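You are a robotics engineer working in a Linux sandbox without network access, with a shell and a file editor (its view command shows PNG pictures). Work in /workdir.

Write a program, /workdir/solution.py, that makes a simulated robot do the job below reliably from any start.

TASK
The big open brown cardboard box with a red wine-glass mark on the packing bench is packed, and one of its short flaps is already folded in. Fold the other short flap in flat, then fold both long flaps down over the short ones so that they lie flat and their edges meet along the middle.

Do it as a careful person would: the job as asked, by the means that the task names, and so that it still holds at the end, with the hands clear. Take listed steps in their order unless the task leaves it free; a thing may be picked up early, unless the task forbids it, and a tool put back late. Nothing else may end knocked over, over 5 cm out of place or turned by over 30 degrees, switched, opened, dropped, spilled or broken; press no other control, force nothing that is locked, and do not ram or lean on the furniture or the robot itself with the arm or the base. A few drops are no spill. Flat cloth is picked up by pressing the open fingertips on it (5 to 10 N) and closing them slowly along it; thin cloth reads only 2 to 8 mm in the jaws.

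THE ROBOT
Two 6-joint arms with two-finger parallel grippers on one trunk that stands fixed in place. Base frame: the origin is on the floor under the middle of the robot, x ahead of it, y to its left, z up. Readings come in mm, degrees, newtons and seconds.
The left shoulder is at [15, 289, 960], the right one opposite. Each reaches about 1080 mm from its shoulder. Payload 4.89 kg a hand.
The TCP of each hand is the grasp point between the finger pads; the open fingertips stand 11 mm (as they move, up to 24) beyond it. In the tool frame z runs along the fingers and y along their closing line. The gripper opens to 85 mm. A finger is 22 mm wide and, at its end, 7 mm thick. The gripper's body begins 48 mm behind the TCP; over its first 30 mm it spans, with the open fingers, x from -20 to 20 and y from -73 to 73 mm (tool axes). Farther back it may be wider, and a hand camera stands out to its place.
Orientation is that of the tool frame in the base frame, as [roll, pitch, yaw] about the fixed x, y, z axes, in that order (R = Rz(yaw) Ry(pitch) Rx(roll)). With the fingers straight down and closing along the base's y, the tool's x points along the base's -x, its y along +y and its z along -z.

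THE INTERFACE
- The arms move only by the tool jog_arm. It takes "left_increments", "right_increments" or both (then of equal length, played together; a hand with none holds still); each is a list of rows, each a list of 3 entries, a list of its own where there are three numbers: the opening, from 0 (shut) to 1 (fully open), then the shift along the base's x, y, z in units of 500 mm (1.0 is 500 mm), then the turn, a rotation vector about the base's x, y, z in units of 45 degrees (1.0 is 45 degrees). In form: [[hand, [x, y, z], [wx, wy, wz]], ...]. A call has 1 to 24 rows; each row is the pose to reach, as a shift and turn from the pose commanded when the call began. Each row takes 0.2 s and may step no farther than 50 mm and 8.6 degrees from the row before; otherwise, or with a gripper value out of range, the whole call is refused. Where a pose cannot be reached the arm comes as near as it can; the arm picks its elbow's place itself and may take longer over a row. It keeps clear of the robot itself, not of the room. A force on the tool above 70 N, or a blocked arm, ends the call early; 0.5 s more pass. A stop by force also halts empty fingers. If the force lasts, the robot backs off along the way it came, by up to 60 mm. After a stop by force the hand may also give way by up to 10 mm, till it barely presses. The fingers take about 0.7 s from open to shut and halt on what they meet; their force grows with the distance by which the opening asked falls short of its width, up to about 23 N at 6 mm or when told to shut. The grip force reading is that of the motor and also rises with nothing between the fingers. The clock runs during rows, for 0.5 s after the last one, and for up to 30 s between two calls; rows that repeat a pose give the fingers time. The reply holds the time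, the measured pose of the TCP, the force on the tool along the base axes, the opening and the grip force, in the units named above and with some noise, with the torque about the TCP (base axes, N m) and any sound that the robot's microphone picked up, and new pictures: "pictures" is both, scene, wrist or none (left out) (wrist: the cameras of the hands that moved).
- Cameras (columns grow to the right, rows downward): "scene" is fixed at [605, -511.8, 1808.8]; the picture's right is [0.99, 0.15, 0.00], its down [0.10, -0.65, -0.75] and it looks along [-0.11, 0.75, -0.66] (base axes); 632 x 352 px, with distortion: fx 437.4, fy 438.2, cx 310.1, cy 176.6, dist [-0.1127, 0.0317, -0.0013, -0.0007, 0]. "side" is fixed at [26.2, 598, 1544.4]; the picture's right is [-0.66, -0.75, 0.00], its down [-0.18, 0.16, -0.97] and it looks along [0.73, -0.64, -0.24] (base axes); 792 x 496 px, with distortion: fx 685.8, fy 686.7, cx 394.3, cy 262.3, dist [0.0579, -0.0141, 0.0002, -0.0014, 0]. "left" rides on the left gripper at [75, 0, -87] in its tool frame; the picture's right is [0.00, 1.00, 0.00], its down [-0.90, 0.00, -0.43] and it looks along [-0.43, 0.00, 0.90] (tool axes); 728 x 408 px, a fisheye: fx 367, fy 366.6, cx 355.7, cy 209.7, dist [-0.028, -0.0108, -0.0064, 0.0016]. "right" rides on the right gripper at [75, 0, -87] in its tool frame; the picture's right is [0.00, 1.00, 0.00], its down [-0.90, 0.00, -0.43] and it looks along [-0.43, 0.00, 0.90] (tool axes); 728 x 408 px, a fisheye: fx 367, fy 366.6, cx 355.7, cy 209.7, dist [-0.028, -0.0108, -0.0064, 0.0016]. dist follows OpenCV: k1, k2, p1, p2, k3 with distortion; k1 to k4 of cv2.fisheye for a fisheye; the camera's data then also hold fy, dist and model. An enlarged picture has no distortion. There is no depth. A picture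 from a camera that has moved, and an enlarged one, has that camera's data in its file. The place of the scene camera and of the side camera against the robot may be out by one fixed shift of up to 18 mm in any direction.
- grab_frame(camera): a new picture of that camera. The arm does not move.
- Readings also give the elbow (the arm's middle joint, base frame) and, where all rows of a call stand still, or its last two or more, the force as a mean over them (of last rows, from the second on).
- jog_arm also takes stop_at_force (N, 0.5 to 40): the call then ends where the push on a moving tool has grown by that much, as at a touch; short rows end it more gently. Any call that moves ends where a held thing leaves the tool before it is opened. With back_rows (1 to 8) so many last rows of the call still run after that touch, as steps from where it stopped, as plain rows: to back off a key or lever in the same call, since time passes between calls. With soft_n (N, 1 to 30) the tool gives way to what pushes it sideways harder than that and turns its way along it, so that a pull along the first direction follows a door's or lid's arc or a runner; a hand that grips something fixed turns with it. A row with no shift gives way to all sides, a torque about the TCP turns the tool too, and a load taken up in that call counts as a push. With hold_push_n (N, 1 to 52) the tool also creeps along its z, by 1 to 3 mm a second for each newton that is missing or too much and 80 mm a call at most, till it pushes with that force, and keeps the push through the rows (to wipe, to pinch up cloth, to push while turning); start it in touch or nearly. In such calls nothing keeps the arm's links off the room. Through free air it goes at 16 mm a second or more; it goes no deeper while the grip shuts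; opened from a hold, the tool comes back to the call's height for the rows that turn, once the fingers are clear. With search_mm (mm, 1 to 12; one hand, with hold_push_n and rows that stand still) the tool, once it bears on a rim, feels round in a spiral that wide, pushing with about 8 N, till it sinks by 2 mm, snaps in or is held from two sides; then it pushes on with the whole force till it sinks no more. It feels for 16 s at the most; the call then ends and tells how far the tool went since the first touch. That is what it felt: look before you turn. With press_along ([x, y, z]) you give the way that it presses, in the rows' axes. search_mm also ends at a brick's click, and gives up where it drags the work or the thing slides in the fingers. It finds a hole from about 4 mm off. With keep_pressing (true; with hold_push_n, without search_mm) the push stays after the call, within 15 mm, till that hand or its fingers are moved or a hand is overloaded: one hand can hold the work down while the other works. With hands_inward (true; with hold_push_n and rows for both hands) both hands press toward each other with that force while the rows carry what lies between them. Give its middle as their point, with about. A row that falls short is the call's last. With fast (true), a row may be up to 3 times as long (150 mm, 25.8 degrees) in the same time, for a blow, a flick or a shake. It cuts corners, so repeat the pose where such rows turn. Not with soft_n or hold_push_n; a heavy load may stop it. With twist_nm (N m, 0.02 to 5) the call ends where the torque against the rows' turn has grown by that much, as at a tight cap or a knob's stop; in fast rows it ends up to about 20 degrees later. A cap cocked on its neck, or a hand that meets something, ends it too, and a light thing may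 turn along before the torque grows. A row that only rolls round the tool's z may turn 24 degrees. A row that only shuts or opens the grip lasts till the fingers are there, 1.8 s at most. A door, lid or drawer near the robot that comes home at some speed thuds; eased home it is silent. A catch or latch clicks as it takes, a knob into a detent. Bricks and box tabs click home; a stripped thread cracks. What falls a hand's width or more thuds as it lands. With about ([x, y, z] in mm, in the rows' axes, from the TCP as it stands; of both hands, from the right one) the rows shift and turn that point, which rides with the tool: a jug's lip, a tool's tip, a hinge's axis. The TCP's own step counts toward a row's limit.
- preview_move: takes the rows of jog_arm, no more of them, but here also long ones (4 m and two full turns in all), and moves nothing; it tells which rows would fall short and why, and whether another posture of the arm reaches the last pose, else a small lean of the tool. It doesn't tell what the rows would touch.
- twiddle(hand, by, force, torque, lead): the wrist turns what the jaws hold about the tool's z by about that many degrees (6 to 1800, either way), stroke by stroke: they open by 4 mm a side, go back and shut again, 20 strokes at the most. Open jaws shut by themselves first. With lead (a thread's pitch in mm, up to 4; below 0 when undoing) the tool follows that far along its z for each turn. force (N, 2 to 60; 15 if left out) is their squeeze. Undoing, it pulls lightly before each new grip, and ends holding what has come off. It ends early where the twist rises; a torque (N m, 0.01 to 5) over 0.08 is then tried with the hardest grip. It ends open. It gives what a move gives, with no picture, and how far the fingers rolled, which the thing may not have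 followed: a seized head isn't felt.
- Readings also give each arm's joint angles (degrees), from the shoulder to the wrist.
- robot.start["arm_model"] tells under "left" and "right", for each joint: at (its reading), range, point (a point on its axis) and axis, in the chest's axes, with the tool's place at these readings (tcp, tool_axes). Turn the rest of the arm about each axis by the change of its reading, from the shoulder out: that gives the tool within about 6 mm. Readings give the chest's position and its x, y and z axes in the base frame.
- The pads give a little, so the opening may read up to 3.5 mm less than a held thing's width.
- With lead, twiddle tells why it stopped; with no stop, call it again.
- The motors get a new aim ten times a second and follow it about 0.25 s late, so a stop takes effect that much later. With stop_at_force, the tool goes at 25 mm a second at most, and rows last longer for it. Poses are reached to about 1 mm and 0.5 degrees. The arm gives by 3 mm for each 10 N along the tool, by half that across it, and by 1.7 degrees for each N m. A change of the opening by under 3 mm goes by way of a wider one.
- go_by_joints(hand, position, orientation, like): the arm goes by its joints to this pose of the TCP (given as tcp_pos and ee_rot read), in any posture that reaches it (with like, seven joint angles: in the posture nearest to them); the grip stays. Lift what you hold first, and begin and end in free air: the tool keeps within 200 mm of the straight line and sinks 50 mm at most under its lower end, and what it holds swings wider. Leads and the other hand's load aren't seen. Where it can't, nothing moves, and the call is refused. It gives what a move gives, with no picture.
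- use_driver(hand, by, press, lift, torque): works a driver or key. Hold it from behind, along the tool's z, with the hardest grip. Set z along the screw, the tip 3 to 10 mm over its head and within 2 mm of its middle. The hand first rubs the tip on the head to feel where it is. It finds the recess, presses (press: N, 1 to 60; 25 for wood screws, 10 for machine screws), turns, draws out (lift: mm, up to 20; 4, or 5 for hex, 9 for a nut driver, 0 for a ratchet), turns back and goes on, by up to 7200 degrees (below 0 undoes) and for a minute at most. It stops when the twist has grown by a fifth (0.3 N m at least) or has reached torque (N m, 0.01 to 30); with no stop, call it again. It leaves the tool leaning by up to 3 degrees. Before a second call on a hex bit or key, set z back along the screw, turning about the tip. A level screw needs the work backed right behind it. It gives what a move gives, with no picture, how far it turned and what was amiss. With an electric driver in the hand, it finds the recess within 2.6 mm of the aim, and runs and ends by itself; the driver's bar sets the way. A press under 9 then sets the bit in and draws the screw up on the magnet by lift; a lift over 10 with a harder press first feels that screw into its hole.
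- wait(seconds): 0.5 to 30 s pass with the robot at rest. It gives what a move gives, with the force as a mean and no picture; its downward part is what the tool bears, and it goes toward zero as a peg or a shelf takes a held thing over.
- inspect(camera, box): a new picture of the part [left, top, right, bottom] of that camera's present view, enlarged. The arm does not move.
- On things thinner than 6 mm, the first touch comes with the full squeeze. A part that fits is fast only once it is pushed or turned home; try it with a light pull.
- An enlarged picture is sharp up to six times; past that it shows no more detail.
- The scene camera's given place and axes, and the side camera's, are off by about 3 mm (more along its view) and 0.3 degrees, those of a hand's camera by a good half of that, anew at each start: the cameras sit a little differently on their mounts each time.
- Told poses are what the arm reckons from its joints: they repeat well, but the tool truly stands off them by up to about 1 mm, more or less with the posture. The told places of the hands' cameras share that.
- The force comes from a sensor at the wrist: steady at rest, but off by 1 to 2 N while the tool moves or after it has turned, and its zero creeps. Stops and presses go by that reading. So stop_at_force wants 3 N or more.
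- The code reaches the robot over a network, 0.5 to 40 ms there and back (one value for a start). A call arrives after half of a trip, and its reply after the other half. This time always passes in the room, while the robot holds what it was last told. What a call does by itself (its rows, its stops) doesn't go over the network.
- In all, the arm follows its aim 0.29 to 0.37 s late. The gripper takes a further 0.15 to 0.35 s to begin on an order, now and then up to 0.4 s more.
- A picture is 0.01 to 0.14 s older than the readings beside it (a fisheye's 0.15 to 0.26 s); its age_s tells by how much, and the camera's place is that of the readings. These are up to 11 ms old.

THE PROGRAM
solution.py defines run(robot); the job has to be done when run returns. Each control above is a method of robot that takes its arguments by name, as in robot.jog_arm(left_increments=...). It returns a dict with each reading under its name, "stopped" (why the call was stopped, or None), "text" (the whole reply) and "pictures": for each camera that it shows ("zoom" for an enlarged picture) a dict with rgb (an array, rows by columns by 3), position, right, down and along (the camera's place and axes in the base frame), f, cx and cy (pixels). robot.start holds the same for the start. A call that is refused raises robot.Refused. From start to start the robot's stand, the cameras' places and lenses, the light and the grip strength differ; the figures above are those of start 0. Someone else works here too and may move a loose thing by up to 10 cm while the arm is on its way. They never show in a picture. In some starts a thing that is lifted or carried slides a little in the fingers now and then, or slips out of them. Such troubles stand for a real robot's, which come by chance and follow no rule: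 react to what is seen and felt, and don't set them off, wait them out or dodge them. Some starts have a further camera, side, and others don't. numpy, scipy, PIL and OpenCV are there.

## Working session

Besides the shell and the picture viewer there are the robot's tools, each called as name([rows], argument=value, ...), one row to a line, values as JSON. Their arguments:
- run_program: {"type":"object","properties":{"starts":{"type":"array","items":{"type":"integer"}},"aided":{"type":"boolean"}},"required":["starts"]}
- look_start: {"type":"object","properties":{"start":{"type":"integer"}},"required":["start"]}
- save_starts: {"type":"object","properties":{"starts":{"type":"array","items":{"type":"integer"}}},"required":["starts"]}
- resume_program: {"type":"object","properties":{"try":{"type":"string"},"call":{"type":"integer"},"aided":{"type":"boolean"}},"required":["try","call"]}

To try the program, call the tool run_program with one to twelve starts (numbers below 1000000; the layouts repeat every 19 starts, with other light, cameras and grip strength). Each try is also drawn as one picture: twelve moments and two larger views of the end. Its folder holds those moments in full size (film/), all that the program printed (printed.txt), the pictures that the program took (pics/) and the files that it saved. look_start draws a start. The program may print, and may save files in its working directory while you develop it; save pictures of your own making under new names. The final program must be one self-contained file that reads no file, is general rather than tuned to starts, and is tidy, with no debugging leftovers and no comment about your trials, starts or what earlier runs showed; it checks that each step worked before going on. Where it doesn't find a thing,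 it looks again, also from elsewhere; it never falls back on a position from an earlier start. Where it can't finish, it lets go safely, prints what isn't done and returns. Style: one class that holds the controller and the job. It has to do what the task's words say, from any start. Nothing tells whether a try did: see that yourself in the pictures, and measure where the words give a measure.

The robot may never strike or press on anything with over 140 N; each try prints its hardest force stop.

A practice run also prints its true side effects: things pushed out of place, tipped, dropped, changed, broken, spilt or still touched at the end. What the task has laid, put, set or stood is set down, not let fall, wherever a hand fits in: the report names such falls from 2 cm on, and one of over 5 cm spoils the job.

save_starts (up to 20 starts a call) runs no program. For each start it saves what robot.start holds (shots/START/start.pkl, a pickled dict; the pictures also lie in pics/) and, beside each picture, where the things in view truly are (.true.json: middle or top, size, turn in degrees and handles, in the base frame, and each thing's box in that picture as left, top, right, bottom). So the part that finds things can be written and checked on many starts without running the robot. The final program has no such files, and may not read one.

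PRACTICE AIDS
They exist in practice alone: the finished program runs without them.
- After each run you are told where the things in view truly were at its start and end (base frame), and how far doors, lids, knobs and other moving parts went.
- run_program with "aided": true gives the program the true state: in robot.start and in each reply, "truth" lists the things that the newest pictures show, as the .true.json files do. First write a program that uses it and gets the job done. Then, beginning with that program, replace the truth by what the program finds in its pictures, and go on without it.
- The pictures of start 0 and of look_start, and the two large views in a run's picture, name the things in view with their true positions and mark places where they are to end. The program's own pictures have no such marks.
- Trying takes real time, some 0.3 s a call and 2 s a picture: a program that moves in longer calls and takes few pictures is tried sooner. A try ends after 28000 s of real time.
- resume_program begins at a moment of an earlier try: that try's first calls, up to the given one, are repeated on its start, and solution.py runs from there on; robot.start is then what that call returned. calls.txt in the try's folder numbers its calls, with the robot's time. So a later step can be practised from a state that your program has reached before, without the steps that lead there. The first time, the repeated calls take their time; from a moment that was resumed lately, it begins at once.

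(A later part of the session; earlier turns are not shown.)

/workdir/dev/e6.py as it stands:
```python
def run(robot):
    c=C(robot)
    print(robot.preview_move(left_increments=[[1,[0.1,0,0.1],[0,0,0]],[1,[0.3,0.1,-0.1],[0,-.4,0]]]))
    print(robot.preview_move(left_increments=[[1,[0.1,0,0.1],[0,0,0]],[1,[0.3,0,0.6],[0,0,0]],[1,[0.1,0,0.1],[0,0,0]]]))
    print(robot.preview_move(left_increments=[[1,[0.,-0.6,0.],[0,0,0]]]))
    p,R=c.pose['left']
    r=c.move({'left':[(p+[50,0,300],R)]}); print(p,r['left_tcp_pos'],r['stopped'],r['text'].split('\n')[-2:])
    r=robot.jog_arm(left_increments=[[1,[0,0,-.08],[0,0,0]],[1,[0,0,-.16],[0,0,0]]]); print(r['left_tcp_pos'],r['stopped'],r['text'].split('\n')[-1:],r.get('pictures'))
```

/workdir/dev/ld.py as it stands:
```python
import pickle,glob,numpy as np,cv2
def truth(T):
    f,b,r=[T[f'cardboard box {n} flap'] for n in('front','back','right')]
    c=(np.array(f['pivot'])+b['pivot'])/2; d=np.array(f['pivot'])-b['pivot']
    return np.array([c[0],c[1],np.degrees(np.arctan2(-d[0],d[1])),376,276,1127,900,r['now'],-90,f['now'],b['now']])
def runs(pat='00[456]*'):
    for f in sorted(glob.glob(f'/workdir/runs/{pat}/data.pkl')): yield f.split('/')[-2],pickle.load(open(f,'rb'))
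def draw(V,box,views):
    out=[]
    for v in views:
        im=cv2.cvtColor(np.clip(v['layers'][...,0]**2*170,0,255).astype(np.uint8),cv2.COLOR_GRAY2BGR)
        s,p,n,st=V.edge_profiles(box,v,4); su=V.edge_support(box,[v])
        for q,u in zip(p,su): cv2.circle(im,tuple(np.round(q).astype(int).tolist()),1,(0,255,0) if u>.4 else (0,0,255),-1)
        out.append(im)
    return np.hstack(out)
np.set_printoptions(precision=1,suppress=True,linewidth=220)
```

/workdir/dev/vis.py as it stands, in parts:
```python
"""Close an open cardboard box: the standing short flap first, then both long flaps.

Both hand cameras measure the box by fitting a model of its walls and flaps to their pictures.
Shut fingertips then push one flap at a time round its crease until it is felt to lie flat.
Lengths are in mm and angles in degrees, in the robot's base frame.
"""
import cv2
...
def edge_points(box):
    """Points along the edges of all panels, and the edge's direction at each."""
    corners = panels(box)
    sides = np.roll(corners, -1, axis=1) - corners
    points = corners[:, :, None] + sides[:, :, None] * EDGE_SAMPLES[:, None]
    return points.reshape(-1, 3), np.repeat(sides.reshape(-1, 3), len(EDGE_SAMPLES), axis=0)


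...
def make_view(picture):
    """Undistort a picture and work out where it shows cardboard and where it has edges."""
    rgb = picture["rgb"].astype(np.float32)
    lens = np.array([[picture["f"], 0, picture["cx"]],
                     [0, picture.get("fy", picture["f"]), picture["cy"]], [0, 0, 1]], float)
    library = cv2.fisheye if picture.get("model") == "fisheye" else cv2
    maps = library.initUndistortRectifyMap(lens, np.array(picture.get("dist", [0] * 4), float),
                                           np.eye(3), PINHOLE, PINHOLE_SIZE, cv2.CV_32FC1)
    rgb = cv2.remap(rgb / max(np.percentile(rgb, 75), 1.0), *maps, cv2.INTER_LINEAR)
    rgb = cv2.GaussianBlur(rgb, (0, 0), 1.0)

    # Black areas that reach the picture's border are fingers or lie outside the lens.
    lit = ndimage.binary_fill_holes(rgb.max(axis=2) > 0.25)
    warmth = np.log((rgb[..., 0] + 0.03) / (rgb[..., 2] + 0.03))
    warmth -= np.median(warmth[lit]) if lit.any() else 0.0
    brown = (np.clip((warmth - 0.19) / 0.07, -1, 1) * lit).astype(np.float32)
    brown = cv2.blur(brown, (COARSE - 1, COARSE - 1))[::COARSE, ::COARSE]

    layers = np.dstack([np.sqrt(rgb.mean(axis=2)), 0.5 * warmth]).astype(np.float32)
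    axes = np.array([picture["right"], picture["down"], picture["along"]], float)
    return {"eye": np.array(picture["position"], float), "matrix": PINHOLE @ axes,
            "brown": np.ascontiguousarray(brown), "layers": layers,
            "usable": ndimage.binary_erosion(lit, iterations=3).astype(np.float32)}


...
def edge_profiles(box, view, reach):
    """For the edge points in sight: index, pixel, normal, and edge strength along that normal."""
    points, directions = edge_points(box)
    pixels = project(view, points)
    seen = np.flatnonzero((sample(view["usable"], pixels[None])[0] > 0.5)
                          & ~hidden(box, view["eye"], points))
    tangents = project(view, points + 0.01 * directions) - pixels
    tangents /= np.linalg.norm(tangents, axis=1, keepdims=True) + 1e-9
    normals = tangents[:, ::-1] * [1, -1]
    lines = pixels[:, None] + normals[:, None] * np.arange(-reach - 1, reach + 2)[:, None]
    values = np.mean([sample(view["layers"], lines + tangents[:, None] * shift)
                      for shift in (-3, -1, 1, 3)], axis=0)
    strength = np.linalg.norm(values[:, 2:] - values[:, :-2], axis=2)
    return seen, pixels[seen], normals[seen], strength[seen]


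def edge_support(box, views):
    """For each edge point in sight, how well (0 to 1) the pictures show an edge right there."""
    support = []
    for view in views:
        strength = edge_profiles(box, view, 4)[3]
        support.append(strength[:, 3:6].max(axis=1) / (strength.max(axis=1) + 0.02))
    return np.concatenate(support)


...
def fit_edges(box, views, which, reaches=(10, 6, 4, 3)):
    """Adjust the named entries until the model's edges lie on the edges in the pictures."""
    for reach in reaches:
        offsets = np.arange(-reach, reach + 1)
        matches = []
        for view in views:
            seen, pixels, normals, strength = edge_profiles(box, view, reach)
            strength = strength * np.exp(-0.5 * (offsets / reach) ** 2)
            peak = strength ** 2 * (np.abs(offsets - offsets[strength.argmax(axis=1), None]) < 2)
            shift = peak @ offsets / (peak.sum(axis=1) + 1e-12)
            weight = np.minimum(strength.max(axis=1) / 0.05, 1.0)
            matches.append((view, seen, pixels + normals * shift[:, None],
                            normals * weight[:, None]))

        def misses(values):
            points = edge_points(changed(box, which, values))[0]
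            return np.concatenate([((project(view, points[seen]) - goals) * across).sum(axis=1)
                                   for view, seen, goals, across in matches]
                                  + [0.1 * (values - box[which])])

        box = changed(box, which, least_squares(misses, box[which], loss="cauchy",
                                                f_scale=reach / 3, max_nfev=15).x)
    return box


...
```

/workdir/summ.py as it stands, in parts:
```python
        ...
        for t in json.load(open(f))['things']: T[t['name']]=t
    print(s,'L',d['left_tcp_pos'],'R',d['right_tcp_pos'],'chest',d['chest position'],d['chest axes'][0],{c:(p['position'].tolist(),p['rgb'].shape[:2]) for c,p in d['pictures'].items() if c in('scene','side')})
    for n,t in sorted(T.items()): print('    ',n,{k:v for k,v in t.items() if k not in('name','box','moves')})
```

```bash
cd /workdir; cat runs/007_start0/calls.txt; cat > solution.py <<'E'
"""Close an open cardboard box: the standing short flap first, then both long flaps.

Both hand cameras measure the box by fitting a model of its walls and flaps to their pictures.
Shut fingertips push one flap at a time round its crease until it is felt to lie flat, and the
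cameras check that it stays so. Lengths are in mm and angles in degrees, in the base frame.
"""
import cv2
import numpy as np
from scipy import ndimage
from scipy.optimize import differential_evolution, least_squares
from scipy.spatial.transform import Rotation

UP = np.array([0.0, 0.0, 1.0])
AHEAD = np.array([1.0, 0.0, 0.0])

# A box is a vector: its middle, turn, size, the heights of rim and foot, and four flap angles.
# A flap's angle is 0 when it stands upright and FLAT when it is folded in.
X, Y, YAW, LENGTH, WIDTH, RIM, FOOT = range(7)
PLACE = [X, Y, YAW]
SIZE = [LENGTH, WIDTH, RIM, FOOT]
SHORT_FLAPS = [7, 8]
LONG_FLAPS = [9, 10]
FLAPS = SHORT_FLAPS + LONG_FLAPS
FLAT = -90.0
BOARD = 4.5
EDGE_SAMPLES = np.linspace(0.06, 0.94, 14)

# Pictures are redrawn as this pinhole camera would see them; outlines use every fourth pixel.
PINHOLE = np.array([[340.0, 0.0, 400.0], [0.0, 340.0, 240.0], [0.0, 0.0, 1.0]])
PINHOLE_SIZE = (800, 480)
COARSE = 4

HANDS = {"left": 1, "right": -1}
FINGERS_DOWN = Rotation.from_euler("xyz", [180, 0, 180], degrees=True)
SHUT_TIP = np.array([[x, y, 23.0] for x in (-11, 11) for y in (-7, 7)])
ROWS_PER_CALL = 24
ARRIVED, TOUCHED, FELL_SHORT = "arrived", "touched", "fell short"

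# Points of the space before the chest at which the cameras search, in turn.
SEARCH_AIMS = [(650, 0, 150), (650, 200, 150), (650, -200, 150), (750, 0, 100), (570, 0, 50)]
# Where the hands stand to look at a point: degrees to either side, distance and height.
VIEWPOINTS = [(38, 350, 370), (50, 390, 330), (30, 410, 350), (44, 320, 390)]

PUSH_RADIUS = 0.72      # share of a flap's depth, from the crease, at which the fingertips push
STAND_OFF = 35.0        # gap to the flap while the fingertips come down beside it
HEADROOM = 70.0         # height of the TCP over upright flaps while it travels
EASE_ANGLE = 10.0       # the last part of a fold, which is done slowly
RIM_DOUBT = 15.0        # how far the felt top of the box may differ from the seen one
MOVED = 15.0            # a box that has shifted by more than this is measured afresh
PUSHES_PER_FLAP = 5


class Unfinished(Exception):
    """The job cannot be carried on."""


# ------------------------------------------------------------------------------ the box model

def changed(box, which, values):
    box = box.copy()
    box[which] = values
    return box


def creases(box):
    """Middle, inward direction and half extent of the four creases, in the order of FLAPS."""
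    c, s = np.cos(np.radians(box[YAW])), np.sin(np.radians(box[YAW]))
    inward = np.array([[c, s, 0], [-c, -s, 0], [s, -c, 0], [-s, c, 0]])
    half = box[[WIDTH, WIDTH, LENGTH, LENGTH], None] / 2
    middle = box[[X, Y, RIM]] - inward * half[::-1] + np.outer([0, 0, BOARD, BOARD], UP)
    return middle, inward, inward[:, [1, 0, 2]] * [1, -1, 0] * half


def crease(box, flap):
    return [part[FLAPS.index(flap)] for part in creases(box)]


def flap_name(box, flap):
    x, y, _ = crease(box, flap)[1]
    side = ("near", "far", "right", "left")[np.argmax([x, -x, y, -y])]
    return f"the {side} {'short' if flap in SHORT_FLAPS else 'long'} flap"


def panels(box):
    """Corners of the four walls and the four flaps; the first two of each lie on the crease."""
    middle, inward, along = creases(box)
    angle = np.radians(box[FLAPS])[:, None]
    flap = (UP * np.cos(angle) - inward * np.sin(angle)) * box[WIDTH] / 2
    wall = UP * (box[FOOT] - middle[:, 2:])
    a, b = middle - along, middle + along
    return np.concatenate([np.stack([a, b, b + out, a + out], axis=1) for out in (wall, flap)])


def edge_points(box):
    """Points along the edges of all panels, and the edge's direction at each."""
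    corners = panels(box)
    sides = np.roll(corners, -1, axis=1) - corners
    points = corners[:, :, None] + sides[:, :, None] * EDGE_SAMPLES[:, None]
    return points.reshape(-1, 3), np.repeat(sides.reshape(-1, 3), len(EDGE_SAMPLES), axis=0)


def hidden(box, eye, points):
    """Which of the points a panel of the box hides from the eye."""
    corners = panels(box)
    u, v = corners[:, 1] - corners[:, 0], corners[:, 3] - corners[:, 0]
    normal = np.cross(u, v)
    normal /= np.linalg.norm(normal, axis=1, keepdims=True) + 1e-9
    to_panel = np.linalg.pinv(np.stack([u, v, normal], axis=1))
    start, end = (eye - corners[:, :1]) @ to_panel, (points - corners[:, :1]) @ to_panel
    behind = end[..., 2] * np.sign(start[..., 2]) < -BOARD / 2
    share = start[..., 2] / np.where(behind, start[..., 2] - end[..., 2], 1.0)
    crossing = (start + (end - start) * share[..., None])[..., :2]
    return (behind & (np.abs(crossing - 0.5) < 0.505).all(axis=2)).any(axis=0)


# ------------------------------------------------------------------------------ seeing the box

def make_view(picture):
    """Undistort a picture and work out where it shows cardboard and where it has edges."""
    rgb = picture["rgb"].astype(np.float32)
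    rgb /= max(np.percentile(rgb, 75), 1.0)
    lens = np.array([[picture["f"], 0, picture["cx"]],
                     [0, picture.get("fy", picture["f"]), picture["cy"]], [0, 0, 1]], float)
    library = cv2.fisheye if picture.get("model") == "fisheye" else cv2
    maps = library.initUndistortRectifyMap(lens, np.array(picture.get("dist", [0] * 4), float),
                                           np.eye(3), PINHOLE, PINHOLE_SIZE, cv2.CV_32FC1)
    rgb = cv2.GaussianBlur(cv2.remap(rgb, *maps, cv2.INTER_LINEAR), (0, 0), 1.0)

    # Black areas that reach the picture's border are fingers or lie outside the lens.
    lit = ndimage.binary_fill_holes(rgb.max(axis=2) > 0.25)
    # Cardboard is warmer than the room; taking off the median removes the camera's colour cast.
    warmth = np.log((rgb[..., 0] + 0.03) / (rgb[..., 2] + 0.03))
    warmth -= np.median(warmth[lit]) if lit.any() else 0.0
    brown = (np.clip((warmth - 0.19) / 0.07, -1, 1) * lit).astype(np.float32)
    brown = cv2.blur(brown, (3, 3))[::COARSE, ::COARSE].copy()
    patches = ndimage.label(ndimage.binary_opening(brown > 0, iterations=3))[0]
    largest = np.bincount(patches.ravel(), minlength=2)[1:].argmax() + 1

    axes = np.array([picture["right"], picture["down"], picture["along"]], float)
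    return {"eye": np.array(picture["position"], float), "matrix": PINHOLE @ axes,
            "brown": brown, "patch": patches == largest,
            "layers": np.dstack([np.sqrt(rgb.mean(axis=2)), 0.5 * warmth]).astype(np.float32),
            "usable": ndimage.binary_erosion(lit, iterations=3).astype(np.float32)}


def project(view, points):
    scaled = (points - view["eye"]) @ view["matrix"].T
    return scaled[..., :2] / np.maximum(scaled[..., 2:], 20.0)


def sample(image, pixels):
    return cv2.remap(image, pixels.astype(np.float32), None, cv2.INTER_LINEAR)


def outline_cover(box, views):
    """The area of cardboard less that of other things inside the box's outline; its whole area."""
    corners = panels(box)
    faces = np.concatenate([corners, corners[:2, 2:].reshape(1, 4, 3)])
    cover = area = 0.0
    for view in views:
        mask = np.zeros(view["brown"].shape, np.uint8)
        for face in (project(view, faces) * (16 / COARSE)).astype(np.int32):
            cv2.fillConvexPoly(mask, face, 1, shift=4)
        count = cv2.countNonZero(mask)
        cover += cv2.mean(view["brown"], mask)[0] * count
        area += count
    return cover, area


def edge_profiles(box, view, reach):
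    """For the edge points in sight: index, pixel, normal, and edge strength along that normal."""
    points, directions = edge_points(box)
    pixels = project(view, points)
    seen = np.flatnonzero((sample(view["usable"], pixels[None])[0] > 0.5)
                          & ~hidden(box, view["eye"], points))
    tangents = project(view, points + 0.01 * directions) - pixels
    tangents /= np.linalg.norm(tangents, axis=1, keepdims=True) + 1e-9
    normals = tangents[:, ::-1] * [1, -1]
    lines = pixels[:, None] + normals[:, None] * np.arange(-reach - 1, reach + 2)[:, None]
    values = np.mean([sample(view["layers"], lines + tangents[:, None] * shift)
                      for shift in (-3, -1, 1, 3)], axis=0)
    strength = np.linalg.norm(values[:, 2:] - values[:, :-2], axis=2)
    return seen, pixels[seen], normals[seen], strength[seen]


def edge_support(box, views):
    """For each edge point in sight, how well (0 to 1) the pictures show an edge right there."""
    strength = np.concatenate([edge_profiles(box, view, 4)[3] for view in views])
    return strength[:, 3:6].max(axis=1) / (strength.max(axis=1) + 0.02)


def merit(box, views):
    """How much of the pictures' edges and cardboard the box explains."""
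    return (edge_support(box, views) - 0.35).sum() + 0.1 * outline_cover(box, views)[0]


def best_borne_out(boxes, views):
    """The best of the boxes, or None unless both its outline and its edges are really there."""
    box = max(boxes, key=lambda candidate: merit(candidate, views))
    cover, area = outline_cover(box, views)
    support = edge_support(box, views)
    if (box[LENGTH] > box[WIDTH] and (support > 0.4).sum() > 0.55 * len(support)
            and cover > 0.7 * max(area, sum(view["patch"].sum() for view in views))):
        return box
    return None


def fit_outline(box, views, leeway):
    """Search each entry within its leeway for the outline that best covers the cardboard."""
    which = np.flatnonzero(leeway)
    found = differential_evolution(lambda v: -outline_cover(changed(box, which, v), views)[0],
                                   np.c_[box - leeway, box + leeway][which], popsize=12,
                                   maxiter=150, tol=0.002, recombination=0.9, polish=False, seed=0)
    return changed(box, which, found.x)


def fit_edges(box, views, which, reaches):
    """Adjust the named entries until the model's edges lie on the edges in the pictures."""
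    def misses(values, before, matches):
        points = edge_points(changed(before, which, values))[0]
        return np.concatenate([((project(view, points[seen]) - goals) * across).sum(axis=1)
                               for view, seen, goals, across in matches]
                              + [0.1 * (values - before[which])])

    for reach in reaches:
        offsets = np.arange(-reach, reach + 1)
        matches = []
        for view in views:
            seen, pixels, normals, strength = edge_profiles(box, view, reach)
            strength = strength * np.exp(-0.5 * (offsets / reach) ** 2)
            peak = strength ** 2 * (np.abs(offsets - offsets[strength.argmax(axis=1), None]) < 2)
            shift = (peak @ offsets / (peak.sum(axis=1) + 1e-12))[:, None]
            weight = np.minimum(strength.max(axis=1) / 0.05, 1.0)[:, None]
            matches.append((view, seen, pixels + normals * shift, normals * weight))
        found = least_squares(misses, box[which], args=(box, matches), loss="cauchy",
                              f_scale=reach / 3, max_nfev=15)
        box = changed(box, which, found.x)
    return box


def refine(box, views, which):
    """Sharpen a rough fit of the named entries, and swing each flap to its best angle."""
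    box = fit_edges(box, views, which, (14, 9, 6))
    for flap in LONG_FLAPS + SHORT_FLAPS:
        box = max((changed(box, flap, angle) for angle in np.arange(FLAT, 61, 2.5)),
                  key=lambda candidate: merit(candidate, views))
    return fit_edges(box, views, which + FLAPS, (8, 5, 4, 3))


def cardboard_lump(views):
    """Middle and rough size of the largest patch of cardboard, by triangulation."""
    eyes, across, spreads = np.array([view["eye"] for view in views]), [], []
    for view in views:
        rows, columns = np.nonzero(view["patch"])
        pixels = [columns * COARSE, rows * COARSE, np.ones(len(rows))]
        rays = np.linalg.solve(view["matrix"], pixels).T
        rays /= np.linalg.norm(rays, axis=1, keepdims=True)
        ray = rays.mean(axis=0)
        across.append(np.eye(3) - np.outer(ray, ray) / (ray @ ray))
        spreads.append(2 * np.sqrt(rays.var(axis=0).sum()))
    middle = np.linalg.pinv(sum(across)) @ sum(a @ eye for a, eye in zip(across, eyes))
    return middle, np.mean(np.linalg.norm(middle - eyes, axis=1) * spreads)


def find_open_box(views):
    """A box of any size and turn with one short flap folded in, or None."""
    if not all(view["patch"].any() for view in views):
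        return None
    (x, y, z), size = cardboard_lump(views)
    guess = np.array([x, y, 0, 1.35 * size, 0.9 * size, z, z - 0.85 * size, 5, FLAT, 5, 5])
    leeway = np.r_[size / 2, size / 2, 50, size * np.array([0.45, 0.3, 0.35, 0.45]), 25, 0, 25, 25]
    rough = [fit_outline(changed(guess, YAW, yaw), views, leeway) for yaw in (0, 90, 180, -90)]
    return best_borne_out([refine(box, views, PLACE + SIZE) for box in rough], views)


def places_near(box, views):
    """A known box as it stood, and as it stands if someone has shifted it."""
    return [box, fit_outline(box, views, changed(np.zeros(len(box)), PLACE, [160, 160, 40]))]


# ------------------------------------------------------------------------------ the robot's part

class BoxCloser:
    """Moves the arms, keeps track of the box and folds its flaps."""

    def __init__(self, robot):
        self.robot = robot
        self.reading = robot.start
        self.opening = dict.fromkeys(HANDS, 1.0)
        self.box = None
        self.felt_flat = {}

    # Moving. A pose is a pair of the TCP's position and its Rotation.

    def pose(self, hand):
        return (np.array(self.reading[f"{hand}_tcp_pos"], float),
                Rotation.from_euler("xyz", self.reading[f"{hand}_ee_rot"], degrees=True))

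    @staticmethod
    def between(start, goal):
        """The shift and the turn that lead from one pose to another."""
        return goal[0] - start[0], (goal[1] * start[1].inv()).as_rotvec(degrees=True)

    def rows(self, hand, poses):
        moves = [self.between(self.pose(hand), pose) for pose in poses]
        return [[self.opening[hand], (shift / 500).tolist(), (turn / 45).tolist()]
                for shift, turn in moves]

    def steps(self, hand, poses, step):
        """The way from the present pose through the given ones, cut into rows."""
        way = [self.pose(hand)]
        for goal in poses:
            position, rotation = way[-1]
            shift, turn = self.between(way[-1], goal)
            count = int(max(np.linalg.norm(shift) / step, np.linalg.norm(turn) / 6)) + 1
            way += [(position + shift * share,
                     Rotation.from_rotvec(turn * share, degrees=True) * rotation)
                    for share in np.arange(1, count + 1) / count]
        return way[1:]

    def move(self, paths, step=35.0, **options):
        """Lead each hand through its poses, at most `step` a row; tell how the move ended."""
        ways = {hand: self.steps(hand, poses, step) for hand, poses in paths.items()}
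        count = max(map(len, ways.values()))
        ways = {hand: way + way[-1:] * (count - len(way)) for hand, way in ways.items()}
        for first in range(0, count, ROWS_PER_CALL):
            parts = {hand: way[first:first + ROWS_PER_CALL] for hand, way in ways.items()}
            rows = {f"{hand}_increments": self.rows(hand, part) for hand, part in parts.items()}
            self.reading = self.robot.jog_arm(**rows, **options)
            if self.reading["stopped"]:
                return TOUCHED
            for hand, part in parts.items():
                shift, turn = self.between(self.pose(hand), part[-1])
                if np.linalg.norm(shift) > 8 or np.linalg.norm(turn) > 2.5:
                    return FELL_SHORT
        return ARRIVED

    def in_reach(self, hand, poses):
        reply = self.robot.preview_move(**{f"{hand}_increments": self.rows(hand, poses)})
        return "fall short" not in reply["text"]

    def raised(self, pose):
        """The pose, lifted if need be until the fingers clear upright flaps."""
        height = self.box[RIM] + self.box[WIDTH] / 2 + HEADROOM
        return pose[0] + UP * max(height - pose[0][2], 0.0), pose[1]

    def lift_clear(self, hand):
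        self.move({hand: [self.raised(self.pose(hand))]}, step=20.0)

    # Looking.

    def view(self, hand):
        return make_view(self.robot.grab_frame(camera=hand)["pictures"][hand])

    def look_at(self, aim, viewpoint):
        """Aim both hand cameras at a point from either side, with the open fingers out of the way."""
        spread, distance, height = viewpoint
        paths = {}
        for hand, side in HANDS.items():
            swing = Rotation.from_euler("z", -side * spread, degrees=True)
            tilt = Rotation.from_euler("y", -22, degrees=True)
            pose = (aim + swing.apply([-distance, 0, height]), swing * tilt * FINGERS_DOWN)
            paths[hand] = [pose] * 3
            self.opening[hand] = 1.0
        self.move(paths)
        return [self.view(hand) for hand in HANDS]

    def find_box(self):
        for aim in SEARCH_AIMS:
            views = self.look_at(np.add(self.reading["chest position"], aim), VIEWPOINTS[0])
            self.box = find_open_box(views)
            if self.box is not None:
                return
        raise Unfinished("no open cardboard box is in sight")

    def measure(self, expected, which):
        """Look at the box, which should be like one of those expected, and fit it afresh."""
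        for viewpoint in VIEWPOINTS:
            views = self.look_at(self.box[[X, Y, RIM]], viewpoint)
            box = best_borne_out([refine(rough, views, which) for state in expected
                                  for rough in places_near(state, views)], views)
            if box is not None:
                self.box = box
                return
        raise Unfinished("the box can no longer be made out")

    def box_stayed(self, busy_hand):
        """Whether the other hand's camera still shows the box where it was measured."""
        views = [self.view(hand) for hand in HANDS if hand != busy_hand]
        now = max((fit_edges(rough, views, PLACE, (10, 6, 4))
                   for rough in places_near(self.box, views)), key=lambda box: merit(box, views))
        return np.linalg.norm(creases(now)[0] - creases(self.box)[0], axis=1).max() < MOVED

    # Folding.

    def pushing_pose(self, flap, angle, stretch, gap=0.0):
        """The pose with the shut fingertips `gap` off the flap's outer face at that angle.

        The wrist leans outward and toward the robot, so only the tips touch. With `stretch`
        (0 to 1) it leans further and works nearer to the robot, which takes less reach.
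        """
        middle, inward, along = crease(self.box, flap)
        lengthwise = along / np.linalg.norm(along)
        lean = (inward * np.interp(angle, [FLAT, 5, 60], [10, 20, 70])
                + lengthwise * (lengthwise @ AHEAD) * 18 + AHEAD * 15 * stretch)
        rotation = Rotation.from_rotvec(np.cross(lean, UP), degrees=True) * FINGERS_DOWN
        cos, sin = np.cos(np.radians(angle)), np.sin(np.radians(angle))
        radial, normal = UP * cos - inward * sin, -inward * cos - UP * sin
        tip = rotation.apply(SHUT_TIP)
        position = (middle - along * (lengthwise @ AHEAD) * 0.5 * stretch
                    + radial * (PUSH_RADIUS * self.box[WIDTH] / 2 - (tip @ radial).mean())
                    + normal * (BOARD / 2 + gap - (tip @ normal).min()))
        return position, rotation

    def plan_push(self, flap):
        """The hand on the flap's side, and its poses: beside the flap, round the arc, and flat."""
        middle, inward, _ = crease(self.box, flap)
        hand = "left" if (middle - inward * self.box[WIDTH])[1] > 0 else "right"
        angles = np.linspace(max(self.box[flap], FLAT + EASE_ANGLE), FLAT + EASE_ANGLE, 14)
        for stretch in (0.0, 0.5, 1.0):
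            beside = self.pushing_pose(flap, angles[0], stretch, STAND_OFF)
            arc = [self.pushing_pose(flap, angle, stretch) for angle in angles]
            flat = self.pushing_pose(flap, FLAT, stretch)
            if self.in_reach(hand, [self.raised(beside), beside, *arc, flat, self.raised(flat)]):
                return hand, beside, arc, flat
        raise Unfinished(f"{flap_name(self.box, flap)} is out of reach")

    def press_home(self, hand, flat):
        """Ease down until the flap bears twice at one height; whether that is the box's top."""
        lowest = (flat[0] - UP * RIM_DOUBT, flat[1])
        previous = np.inf
        for _ in range(5):
            if self.move({hand: [lowest]}, step=0.6, stop_at_force=4) != TOUCHED:
                return False
            height = self.pose(hand)[0][2]
            if previous - height < 1.0:
                return height - flat[0][2] < RIM_DOUBT
            previous = height
        return False

    def push(self, hand, beside, arc, flat):
        """Push a flap round its crease. Returns what went wrong, or None if it is felt flat."""
        self.opening[hand] = 0.0
        if self.move({hand: [self.raised(beside)]}) != ARRIVED:
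            return "the hand did not get above it"
        if not self.box_stayed(hand):
            return "the box has moved"
        if self.move({hand: [beside]}, stop_at_force=5) != ARRIVED:
            return "the hand did not get down beside it"
        if not self.box_stayed(hand):
            return "the box has moved"
        self.move({hand: arc}, stop_at_force=6)
        if np.linalg.norm(self.pose(hand)[0] - arc[-1][0]) > RIM_DOUBT:
            return "the hand was held up on the way round"
        if not self.press_home(hand, flat):
            return "it was not felt at the height of the rim"
        return None

    def fold(self, flap):
        """Make one attempt at a flap, lift the hand off it and look at the outcome."""
        hand, *poses = self.plan_push(flap)
        trouble = self.push(hand, *poses)
        self.felt_flat[flap] = trouble is None
        self.lift_clear(hand)
        self.measure([changed(self.box, flap, FLAT), self.box], PLACE)
        print(f"Pushed {flap_name(self.box, flap)}: {trouble or 'felt flat'}; "
              f"seen {abs(self.box[flap] - FLAT):.0f} degrees from flat.")

    def open_flaps(self):
        """The flaps that are not both seen and, if pushed, felt to lie flat; short ones first."""
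        def flat(flap, tolerance):
            return self.box[flap] < FLAT + tolerance and self.felt_flat.get(flap, True)

        long_open = [flap for flap in LONG_FLAPS if not flat(flap, 5)]
        if long_open != LONG_FLAPS:
            return long_open    # A long flap that lies flat covers the short ones.
        return [flap for flap in SHORT_FLAPS if not flat(flap, 9)] + long_open

    def close_box(self):
        self.find_box()
        self.measure([self.box], PLACE + SIZE)
        pushes = dict.fromkeys(FLAPS, 0)
        while todo := self.open_flaps():
            flap = min(todo, key=lambda candidate: (candidate in LONG_FLAPS, pushes[candidate]))
            if pushes[flap] == PUSHES_PER_FLAP:
                raise Unfinished(f"{flap_name(self.box, flap)} does not come to lie flat")
            pushes[flap] += 1
            self.fold(flap)

    def give_up(self, reason):
        """Say what is left undone and take the hands off the box."""
        if self.box is None:
            print(f"Not done, no flap is folded: {reason}.")
            return
        names = ", ".join(flap_name(self.box, flap) for flap in self.open_flaps())
        print(f"Not done: {reason}. Not known to lie flat: {names}.")
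        for hand in HANDS:
            try:
                self.lift_clear(hand)
            except self.robot.Refused as refusal:
                print(f"The {hand} hand could not be lifted: {refusal}")

    def run(self):
        try:
            self.close_box()
        except (Unfinished, self.robot.Refused) as reason:
            self.give_up(reason)
        else:
            print("Done: both long flaps lie flat over the short ones, and the hands are clear.")


def run(robot):
    BoxCloser(robot).run()
E
cp solution.py dev/sol.py
cat > dev/t4.py <<'E'
# whole perception chain, offline, optionally on degraded pictures
from ld import *; import time,sys
from sol import *
cv2.setNumThreads(1)
part=int(sys.argv[1]); level=float(sys.argv[2]); rng=np.random.default_rng(part+int(10*level))
def degrade(p,par):
    if level==0: return p
    blur,noise,gain,cast,sat,gam=par; x=p['rgb'].astype(np.float32)
    x=cv2.GaussianBlur(x,(0,0),blur); g=x.mean(2,keepdims=True); x=g+(x-g)*sat; x=255*(np.clip(x,0,255)/255)**gam
    return dict(p,rgb=np.clip(x*gain*cast+rng.normal(0,noise,x.shape),0,255).astype(np.uint8))
def canon(b):
    b=b.copy()
    if abs((b[2]+180)%360-180)>90: b[2]-=180; b[7:]=b[[8,7,10,9]]
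    b[2]=(b[2]+180)%360-180
    return b
E=[];S=[]
for k,(name,D) in enumerate(runs()):
    if k%2!=part: continue
    par={h:(rng.uniform(.3,.3+1.7*level),rng.uniform(0,8*level),np.exp(rng.uniform(-.6,.35)*level),np.exp(rng.uniform(-.12,.12,3)*level),np.exp(rng.uniform(-.2,.2)*level),np.exp(rng.uniform(-.15,.15)*level)) for h in HANDS}
    box=None
    for i,d in enumerate(D[1:]):
        t=truth(d['truth']); t0=time.time(); views=[make_view(degrade(p,par[h])) for h,p in d['pics'].items()]
        if d['tag']=='survey': b=find_open_box(views)
        elif box is None: break
        elif d['tag'] in('look','moved'):
            ch=[f for f in FLAPS if abs(t[f]-last[f])>1]
            exp=[changed(box,ch[0],FLAT),box] if ch else [box]
            b=best_borne_out([refine(r,views,PLACE+SIZE if i==1 else PLACE) for s in exp for r in places_near(s,views)],views)
        elif not d['tag'].endswith(list(d['pics'])[0]):
            a=rng.uniform(0,6.28); sh=changed(box,PLACE,box[:3]+[*(rng.uniform(25,100)*np.array([np.cos(a),np.sin(a)])),rng.uniform(-15,15)]); r=[]
            for bb in(box,sh):
                now=max((fit_edges(r_,views,PLACE,(10,6,4)) for r_ in places_near(bb,views)),key=lambda b:merit(b,views))
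                r.append(np.linalg.norm(creases(now)[0]-creases(box)[0],axis=1).max())
            S.append(r); continue
        else: continue
        last=t
        if b is None: print(name,i,'NONE',t,par,flush=True); continue
        box=canon(b); c,a=outline_cover(box,views)
        E.append(np.r_[box-t,100*(edge_support(box,views)>.4).mean(),100*c/a,100*c/sum(v['patch'].sum() for v in views),time.time()-t0])
        if abs(box-t)[[0,1,5]].max()>8 or abs(box-t)[7:].max()>4: print(name,i,t[7:],E[-1],flush=True)
for f in(np.mean,np.std,np.min,np.max): print(f(E,axis=0),f(S,axis=0))
E
cd dev; export OMP_NUM_THREADS=1 OPENBLAS_NUM_THREADS=1; python3 t4.py 0 0 > o0 2>&1 & python3 t4.py 1 0 > o1 2>&1; wait; cat o0 o1
```

```text
1 0.1 s preview_move
2 0.1 s preview_move
3 0.1 s preview_move
4 1.6 s jog_arm
5 3.0 s jog_arm
004_start6 16 [-90. -90. -90. -90.] [ 2.4 -1.2 -0.   2.3 -2.1 -3.5 -3.8  4.5  4.   0.2  0.3 83.4 90.6 95.1  4.2]
006_start15 10 [-90.  -90.  -90.  -82.4] [ 3.3 -2.9  0.   0.2 -1.8  1.8  3.5  3.   4.1  1.4  0.5 90.  89.7 94.9  2.9]
[ 1.7 -1.4  0.1  1.2 -2.1 -1.3 -0.4  0.3 -1.1  0.6 -0.1 88.9 89.  95.1  3.5] [2.4 2.4]
[1.4 1.5 0.1 1.3 1.  2.  2.7 2.  2.1 0.7 0.7 2.6 1.  0.6 1.8] [1.5 1.5]
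[-1.7 -4.6 -0.2 -1.7 -4.  -6.2 -4.6 -2.6 -3.9 -1.  -3.5 78.4 86.4 92.7  1.5] [0.7 0.7]
[ 4.2  1.4  0.3  3.7  0.6  1.8  6.2  4.5  4.1  1.5  1.  94.2 91.8 96.1 10.5] [6.7 6.4]
004_start12 16 [-90. -90. -90. -90.] [ 2.  -0.6  0.2  1.5 -2.1 -1.1  2.5  4.4  4.4 -0.   0.  88.1 89.9 94.6  3.4]
006_start18 10 [-90.  -90.  -90.  -80.7] [ 4.2 -3.9 -0.1  0.4 -1.6 -2.  -3.1  3.9  4.5  2.4  1.  89.2 88.3 94.5  2.9]
006_start18 11 [-90. -90. -90. -90.] [ 3.3 -5.  -0.3  0.4 -1.6 -2.  -3.1  4.2  5.2  0.2  0.  86.2 88.7 94.4  2.8]
006_start22 2 [  5. -90.   6.   4.] [ 0.8 -1.2 -0.1  0.7 -1.1 -3.2 -4.9 -1.5 -1.2 -4.6  0.7 88.2 86.5 93.   1.5]
[ 0.8 -1.  -0.1  0.6 -2.1 -1.5 -0.5  0.3 -1.   0.5  0.2 88.6 88.9 94.8  3.6] [1.9 1.9]
[1.5 1.9 0.2 0.9 0.9 1.4 3.6 2.  2.  1.  0.5 2.1 1.  0.8 1.9] [1.2 1.2]
[-3.2 -5.  -0.3 -2.1 -3.9 -5.2 -6.2 -2.5 -3.6 -4.6 -1.1 83.9 85.6 91.7  1.5] [0.5 0.5]
[ 4.2  4.2  0.4  1.9 -0.4  1.6  8.3  4.4  5.2  2.4  1.  93.4 91.8 95.7 11.1] [5.  5.1]
```

run_program(starts=[101,102,103])

```text
start 101: the program ran to its end; ended at 106 s after 44 calls; force stops 0; side effects: none; picture: runs/008_start101/film.png
truly, at the start (base frame, mm): cardboard box right flap middle [507.0, 70.0, 1196.0], turned to 5.0 degrees (shut -90.0, open 60.0); cardboard box front flap middle [700.0, 214.0, 1200.0], turned to 6.0 degrees (shut -90.0, open 60.0); cardboard box back flap middle [700.0, -72.0, 1200.0], turned to 4.0 degrees (shut -90.0, open 60.0)
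truly, at the end (base frame, mm): cardboard box right flap middle [581.0, 70.0, 1127.0], turned to -90.0 degrees (shut -90.0, open 60.0); cardboard box front flap middle [700.0, 139.0, 1132.0], turned to -90.0 degrees (shut -90.0, open 60.0); cardboard box back flap middle [700.0, 1.0, 1132.0], turned to -90.0 degrees (shut -90.0, open 60.0)
truly, parts that move: cardboard box right flap turns from -90 (shut) to 60 (open) degrees: 5 at the start, -90 to 5 on the way, -90 at the end; cardboard box front flap turns from -90 (shut) to 60 (open) degrees: 6 at the start, -90 to 6.1 on the way, -90 at the end; cardboard box back flap turns from -90 (shut) to 60 (open) degrees: 4 at the start, -90 to 4.1 on the way, -90 at the end; cardboard box left flap turns from -90 (shut) to 60 (open) degrees: -90 at the start, -90 to -90 on the way, -90 at the end; first aid cabinet door turns from 0 (shut) to 105 (open) degrees: 0 at the start, 0 to 0 on the way, 0 at the end
Pushed the near short flap: felt flat; seen 1 degrees from flat.
Pushed the left long flap: felt flat; seen 1 degrees from flat.
Pushed the right long flap: felt flat; seen 0 degrees from flat.
Done: both long flaps lie flat over the short ones, and the hands are clear.

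start 102: the program ran to its end; ended at 99 s after 42 calls; force stops 0; side effects: none; picture: runs/008_start102/film.png
truly, at the start (base frame, mm): cardboard box right flap middle [507.0, -30.0, 1196.0], turned to 5.0 degrees (shut -90.0, open 60.0); cardboard box front flap middle [700.0, 114.0, 1200.0], turned to 6.0 degrees (shut -90.0, open 60.0); cardboard box back flap middle [700.0, -172.0, 1200.0], turned to 4.0 degrees (shut -90.0, open 60.0)
truly, at the end (base frame, mm): cardboard box right flap middle [581.0, -30.0, 1127.0], turned to -90.0 degrees (shut -90.0, open 60.0); cardboard box front flap middle [700.0, 39.0, 1132.0], turned to -90.0 degrees (shut -90.0, open 60.0); cardboard box back flap middle [700.0, -99.0, 1132.0], turned to -90.0 degrees (shut -90.0, open 60.0)
truly, parts that move: cardboard box right flap turns from -90 (shut) to 60 (open) degrees: 5 at the start, -90 to 5 on the way, -90 at the end; cardboard box front flap turns from -90 (shut) to 60 (open) degrees: 6 at the start, -90 to 6 on the way, -90 at the end; cardboard box back flap turns from -90 (shut) to 60 (open) degrees: 4 at the start, -90 to 4.1 on the way, -90 at the end; cardboard box left flap turns from -90 (shut) to 60 (open) degrees: -90 at the start, -90 to -90 on the way, -90 at the end; first aid cabinet door turns from 0 (shut) to 105 (open) degrees: 0 at the start, 0 to 0 on the way, 0 at the end
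Pushed the near short flap: felt flat; seen 1 degrees from flat.
Pushed the left long flap: felt flat; seen 1 degrees from flat.
Pushed the right long flap: felt flat; seen 0 degrees from flat.
Done: both long flaps lie flat over the short ones, and the hands are clear.

start 103: the program ran to its end; ended at 112 s after 45 calls; force stops 0; side effects: none; picture: runs/008_start103/film.png
truly, at the start (base frame, mm): cardboard box right flap middle [507.0, 20.0, 1196.0], turned to 5.0 degrees (shut -90.0, open 60.0); cardboard box front flap middle [700.0, 164.0, 1200.0], turned to 6.0 degrees (shut -90.0, open 60.0); cardboard box back flap middle [700.0, -122.0, 1200.0], turned to 4.0 degrees (shut -90.0, open 60.0)
truly, at the end (base frame, mm): cardboard box right flap middle [581.0, 20.0, 1127.0], turned to -90.0 degrees (shut -90.0, open 60.0); cardboard box front flap middle [700.0, 89.0, 1132.0], turned to -90.0 degrees (shut -90.0, open 60.0); cardboard box back flap middle [700.0, -49.0, 1132.0], turned to -90.0 degrees (shut -90.0, open 60.0)
truly, parts that move: cardboard box right flap turns from -90 (shut) to 60 (open) degrees: 5 at the start, -90 to 5 on the way, -90 at the end; cardboard box front flap turns from -90 (shut) to 60 (open) degrees: 6 at the start, -90 to 6.1 on the way, -90 at the end; cardboard box back flap turns from -90 (shut) to 60 (open) degrees: 4 at the start, -90 to 4.1 on the way, -90 at the end; cardboard box left flap turns from -90 (shut) to 60 (open) degrees: -90 at the start, -90 to -90 on the way, -90 at the end; first aid cabinet door turns from 0 (shut) to 105 (open) degrees: 0 at the start, 0 to 0 on the way, 0 at the end
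Pushed the near short flap: felt flat; seen 0 degrees from flat.
Pushed the left long flap: felt flat; seen 0 degrees from flat.
Pushed the right long flap: felt flat; seen 1 degrees from flat.
Done: both long flaps lie flat over the short ones, and the hands are clear.
```

View /workdir/runs/008_start102/film.png

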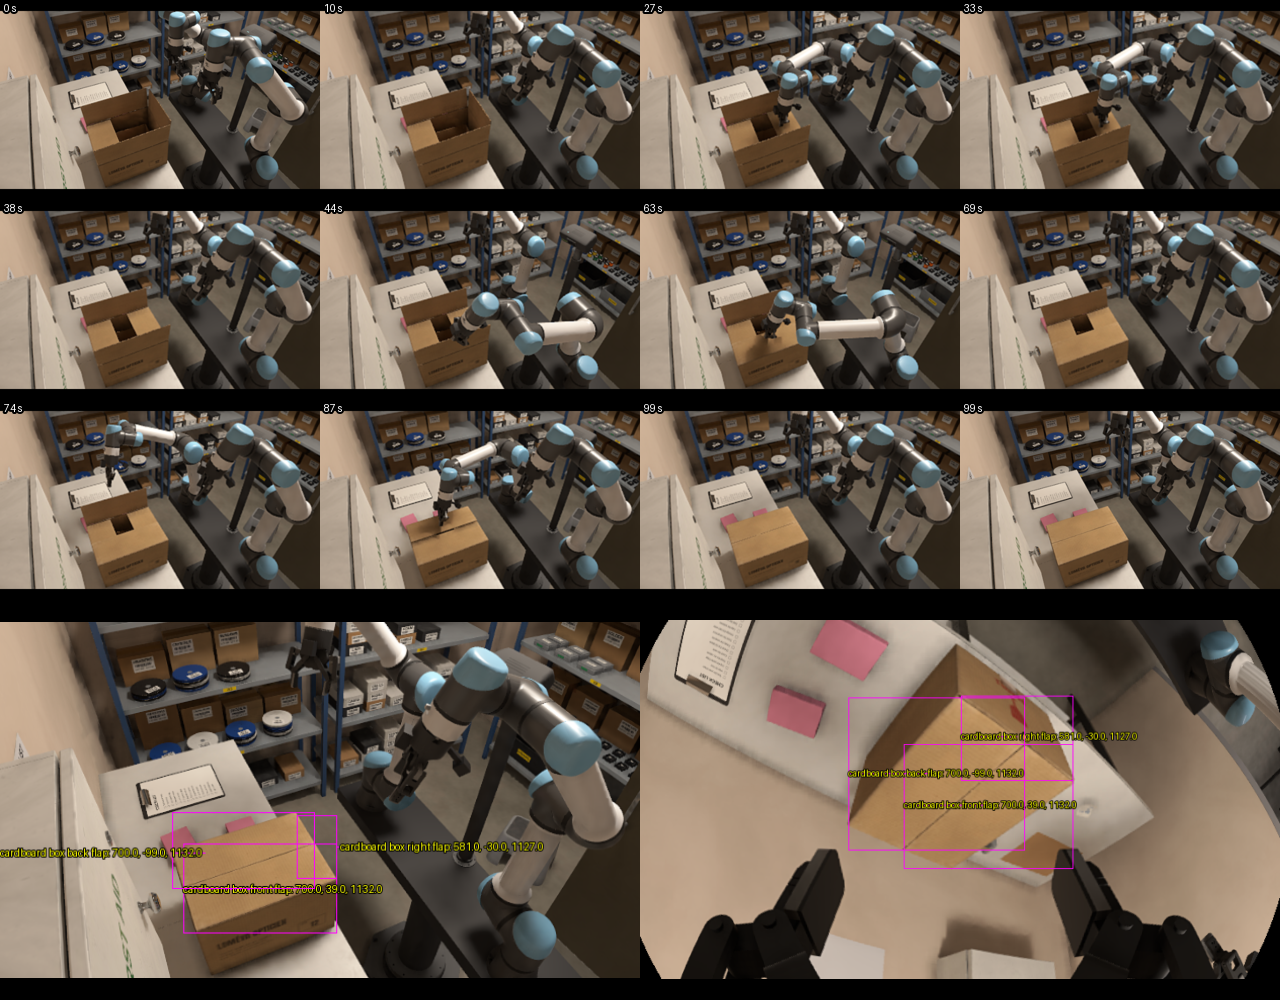

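```bash
cd /workdir; cat runs/008_start102/calls.txt | tr '\n' ';'; echo; cd dev; export OMP_NUM_THREADS=1 OPENBLAS_NUM_THREADS=1; python3 t4.py 0 1 > o0 2>&1 & python3 t4.py 1 1 > o1 2>&1; wait; cut -c1-600 o0 o1
```

```text
1 2.7 s jog_arm;2 2.7 s grab_frame;3 2.9 s grab_frame;4 10.2 s jog_arm;5 10.2 s grab_frame;6 10.3 s grab_frame;7 11.7 s preview_move;8 14.0 s jog_arm;9 14.0 s grab_frame;10 18.4 s jog_arm;11 18.5 s grab_frame;12 27.0 s jog_arm;13 31.1 s jog_arm;14 32.8 s jog_arm;15 35.4 s jog_arm;16 38.5 s jog_arm;17 38.5 s grab_frame;18 38.5 s grab_frame;19 41.1 s preview_move;20 43.8 s jog_arm;21 43.8 s grab_frame;22 48.2 s jog_arm;23 48.2 s grab_frame;24 56.9 s jog_arm;25 61.2 s jog_arm;26 62.9 s jog_arm;27 65.4 s jog_arm;28 68.7 s jog_arm;29 68.7 s grab_frame;30 68.8 s grab_frame;31 71.7 s preview_move;32 74.4 s jog_arm;33 74.4 s grab_frame;34 78.8 s jog_arm;35 78.8 s grab_frame;36 87.1 s jog_arm;37 91.5 s jog_arm;38 93.3 s jog_arm;39 95.8 s jog_arm;40 99.1 s jog_arm;41 99.1 s grab_frame;42 99.2 s grab_frame;
004_start4 11 NONE [ 700.   -30.    -0.   376.   276.  1127.   900.   -90.   -90.   -90.     4.1] {'left': (0.9706010001682972, 0.7848873847094131, np.float64(1.2398513031574097), array([1. , 1. , 1.1]), np.float64(0.9723491567018594), np.float64(0.9152787059308904)), 'right': (1.4554209572038856, 2.9274558100026384, np.float64(0.7279959356845694), array([1. , 0.9, 1.1]), np.float64(0.9851635892934857), np.float64(0.9351427449382478))}
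004_start6 16 [-90. -90. -90. -90.] [ 1.7 -1.1 -0.1  1.3 -3.1 -3.7 -2.1  4.3  3.9 -0.3 -0.1 90.9 90.  94.1  3.1]
006_start15 11 [-90. -90. -90. -90.] [ 3.8 -3.2  0.1 -0.2 -2.8  1.9  4.1  3.1  4.2 -0.5 -1.  89.8 81.9 88.3  2.7]
[ 1.5 -1.3  0.1  0.3 -2.9 -1.1  0.7  0.3 -1.   0.6 -0.  89.9 86.  92.5  3. ] [2.5 2.6]
[1.5 1.6 0.1 1.6 1.1 1.9 2.8 2.  2.  0.7 0.8 3.3 4.  3.1 1.3] [1.5 1.5]
[-2.2 -4.8 -0.2 -3.4 -4.5 -6.2 -3.3 -3.  -3.5 -1.6 -3.4 82.3 73.4 83.9  1.4] [0.3 0.5]
[ 4.5  1.6  0.5  3.4  0.2  1.9  8.7  4.3  4.2  1.6  1.3 96.9 94.1 96.6  6.5] [7.  6.9]
004_start12 16 [-90. -90. -90. -90.] [ 1.4 -0.8  0.2 -0.6 -3.  -0.8  5.8  4.1  4.1  0.6  0.4 88.1 90.7 95.2  2.9]
006_start18 10 [-90.  -90.  -90.  -80.7] [ 4.3 -3.9 -0.1 -0.  -2.2 -1.7 -1.4  3.7  4.6  2.3  0.8 90.4 85.5 92.2  2.6]
006_start18 11 [-90. -90. -90. -90.] [ 3.4 -4.9 -0.2 -0.  -2.2 -1.7 -1.4  3.7  5.1  0.6  0.  88.  86.4 92.9  2.6]
006_start22 2 [  5. -90.   6.   4.] [ 0.5 -1.3 -0.1  0.3 -1.2 -3.5 -4.3 -1.6 -0.8 -4.1  0.6 89.9 86.2 92.8  1.5]
[ 0.6 -0.9 -0.1 -0.3 -2.7 -1.3  0.2  0.4 -0.9  0.5  0.3 89.6 88.2 94.1  3. ] [1.8 1.9]
[1.6 1.9 0.2 1.  0.9 1.6 4.2 2.  1.9 0.9 0.6 2.1 2.2 1.6 1.3] [1.1 1. ]
[-2.8 -4.9 -0.3 -2.5 -4.  -5.2 -5.7 -2.4 -3.4 -4.1 -1.6 84.6 81.1 89.   1.4] [0.3 0.3]
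[ 4.3  4.4  0.4  2.  -0.7  1.9 11.1  4.1  5.1  2.7  1.3 95.  92.6 96.6  6.4] [4.5 4.5]
```

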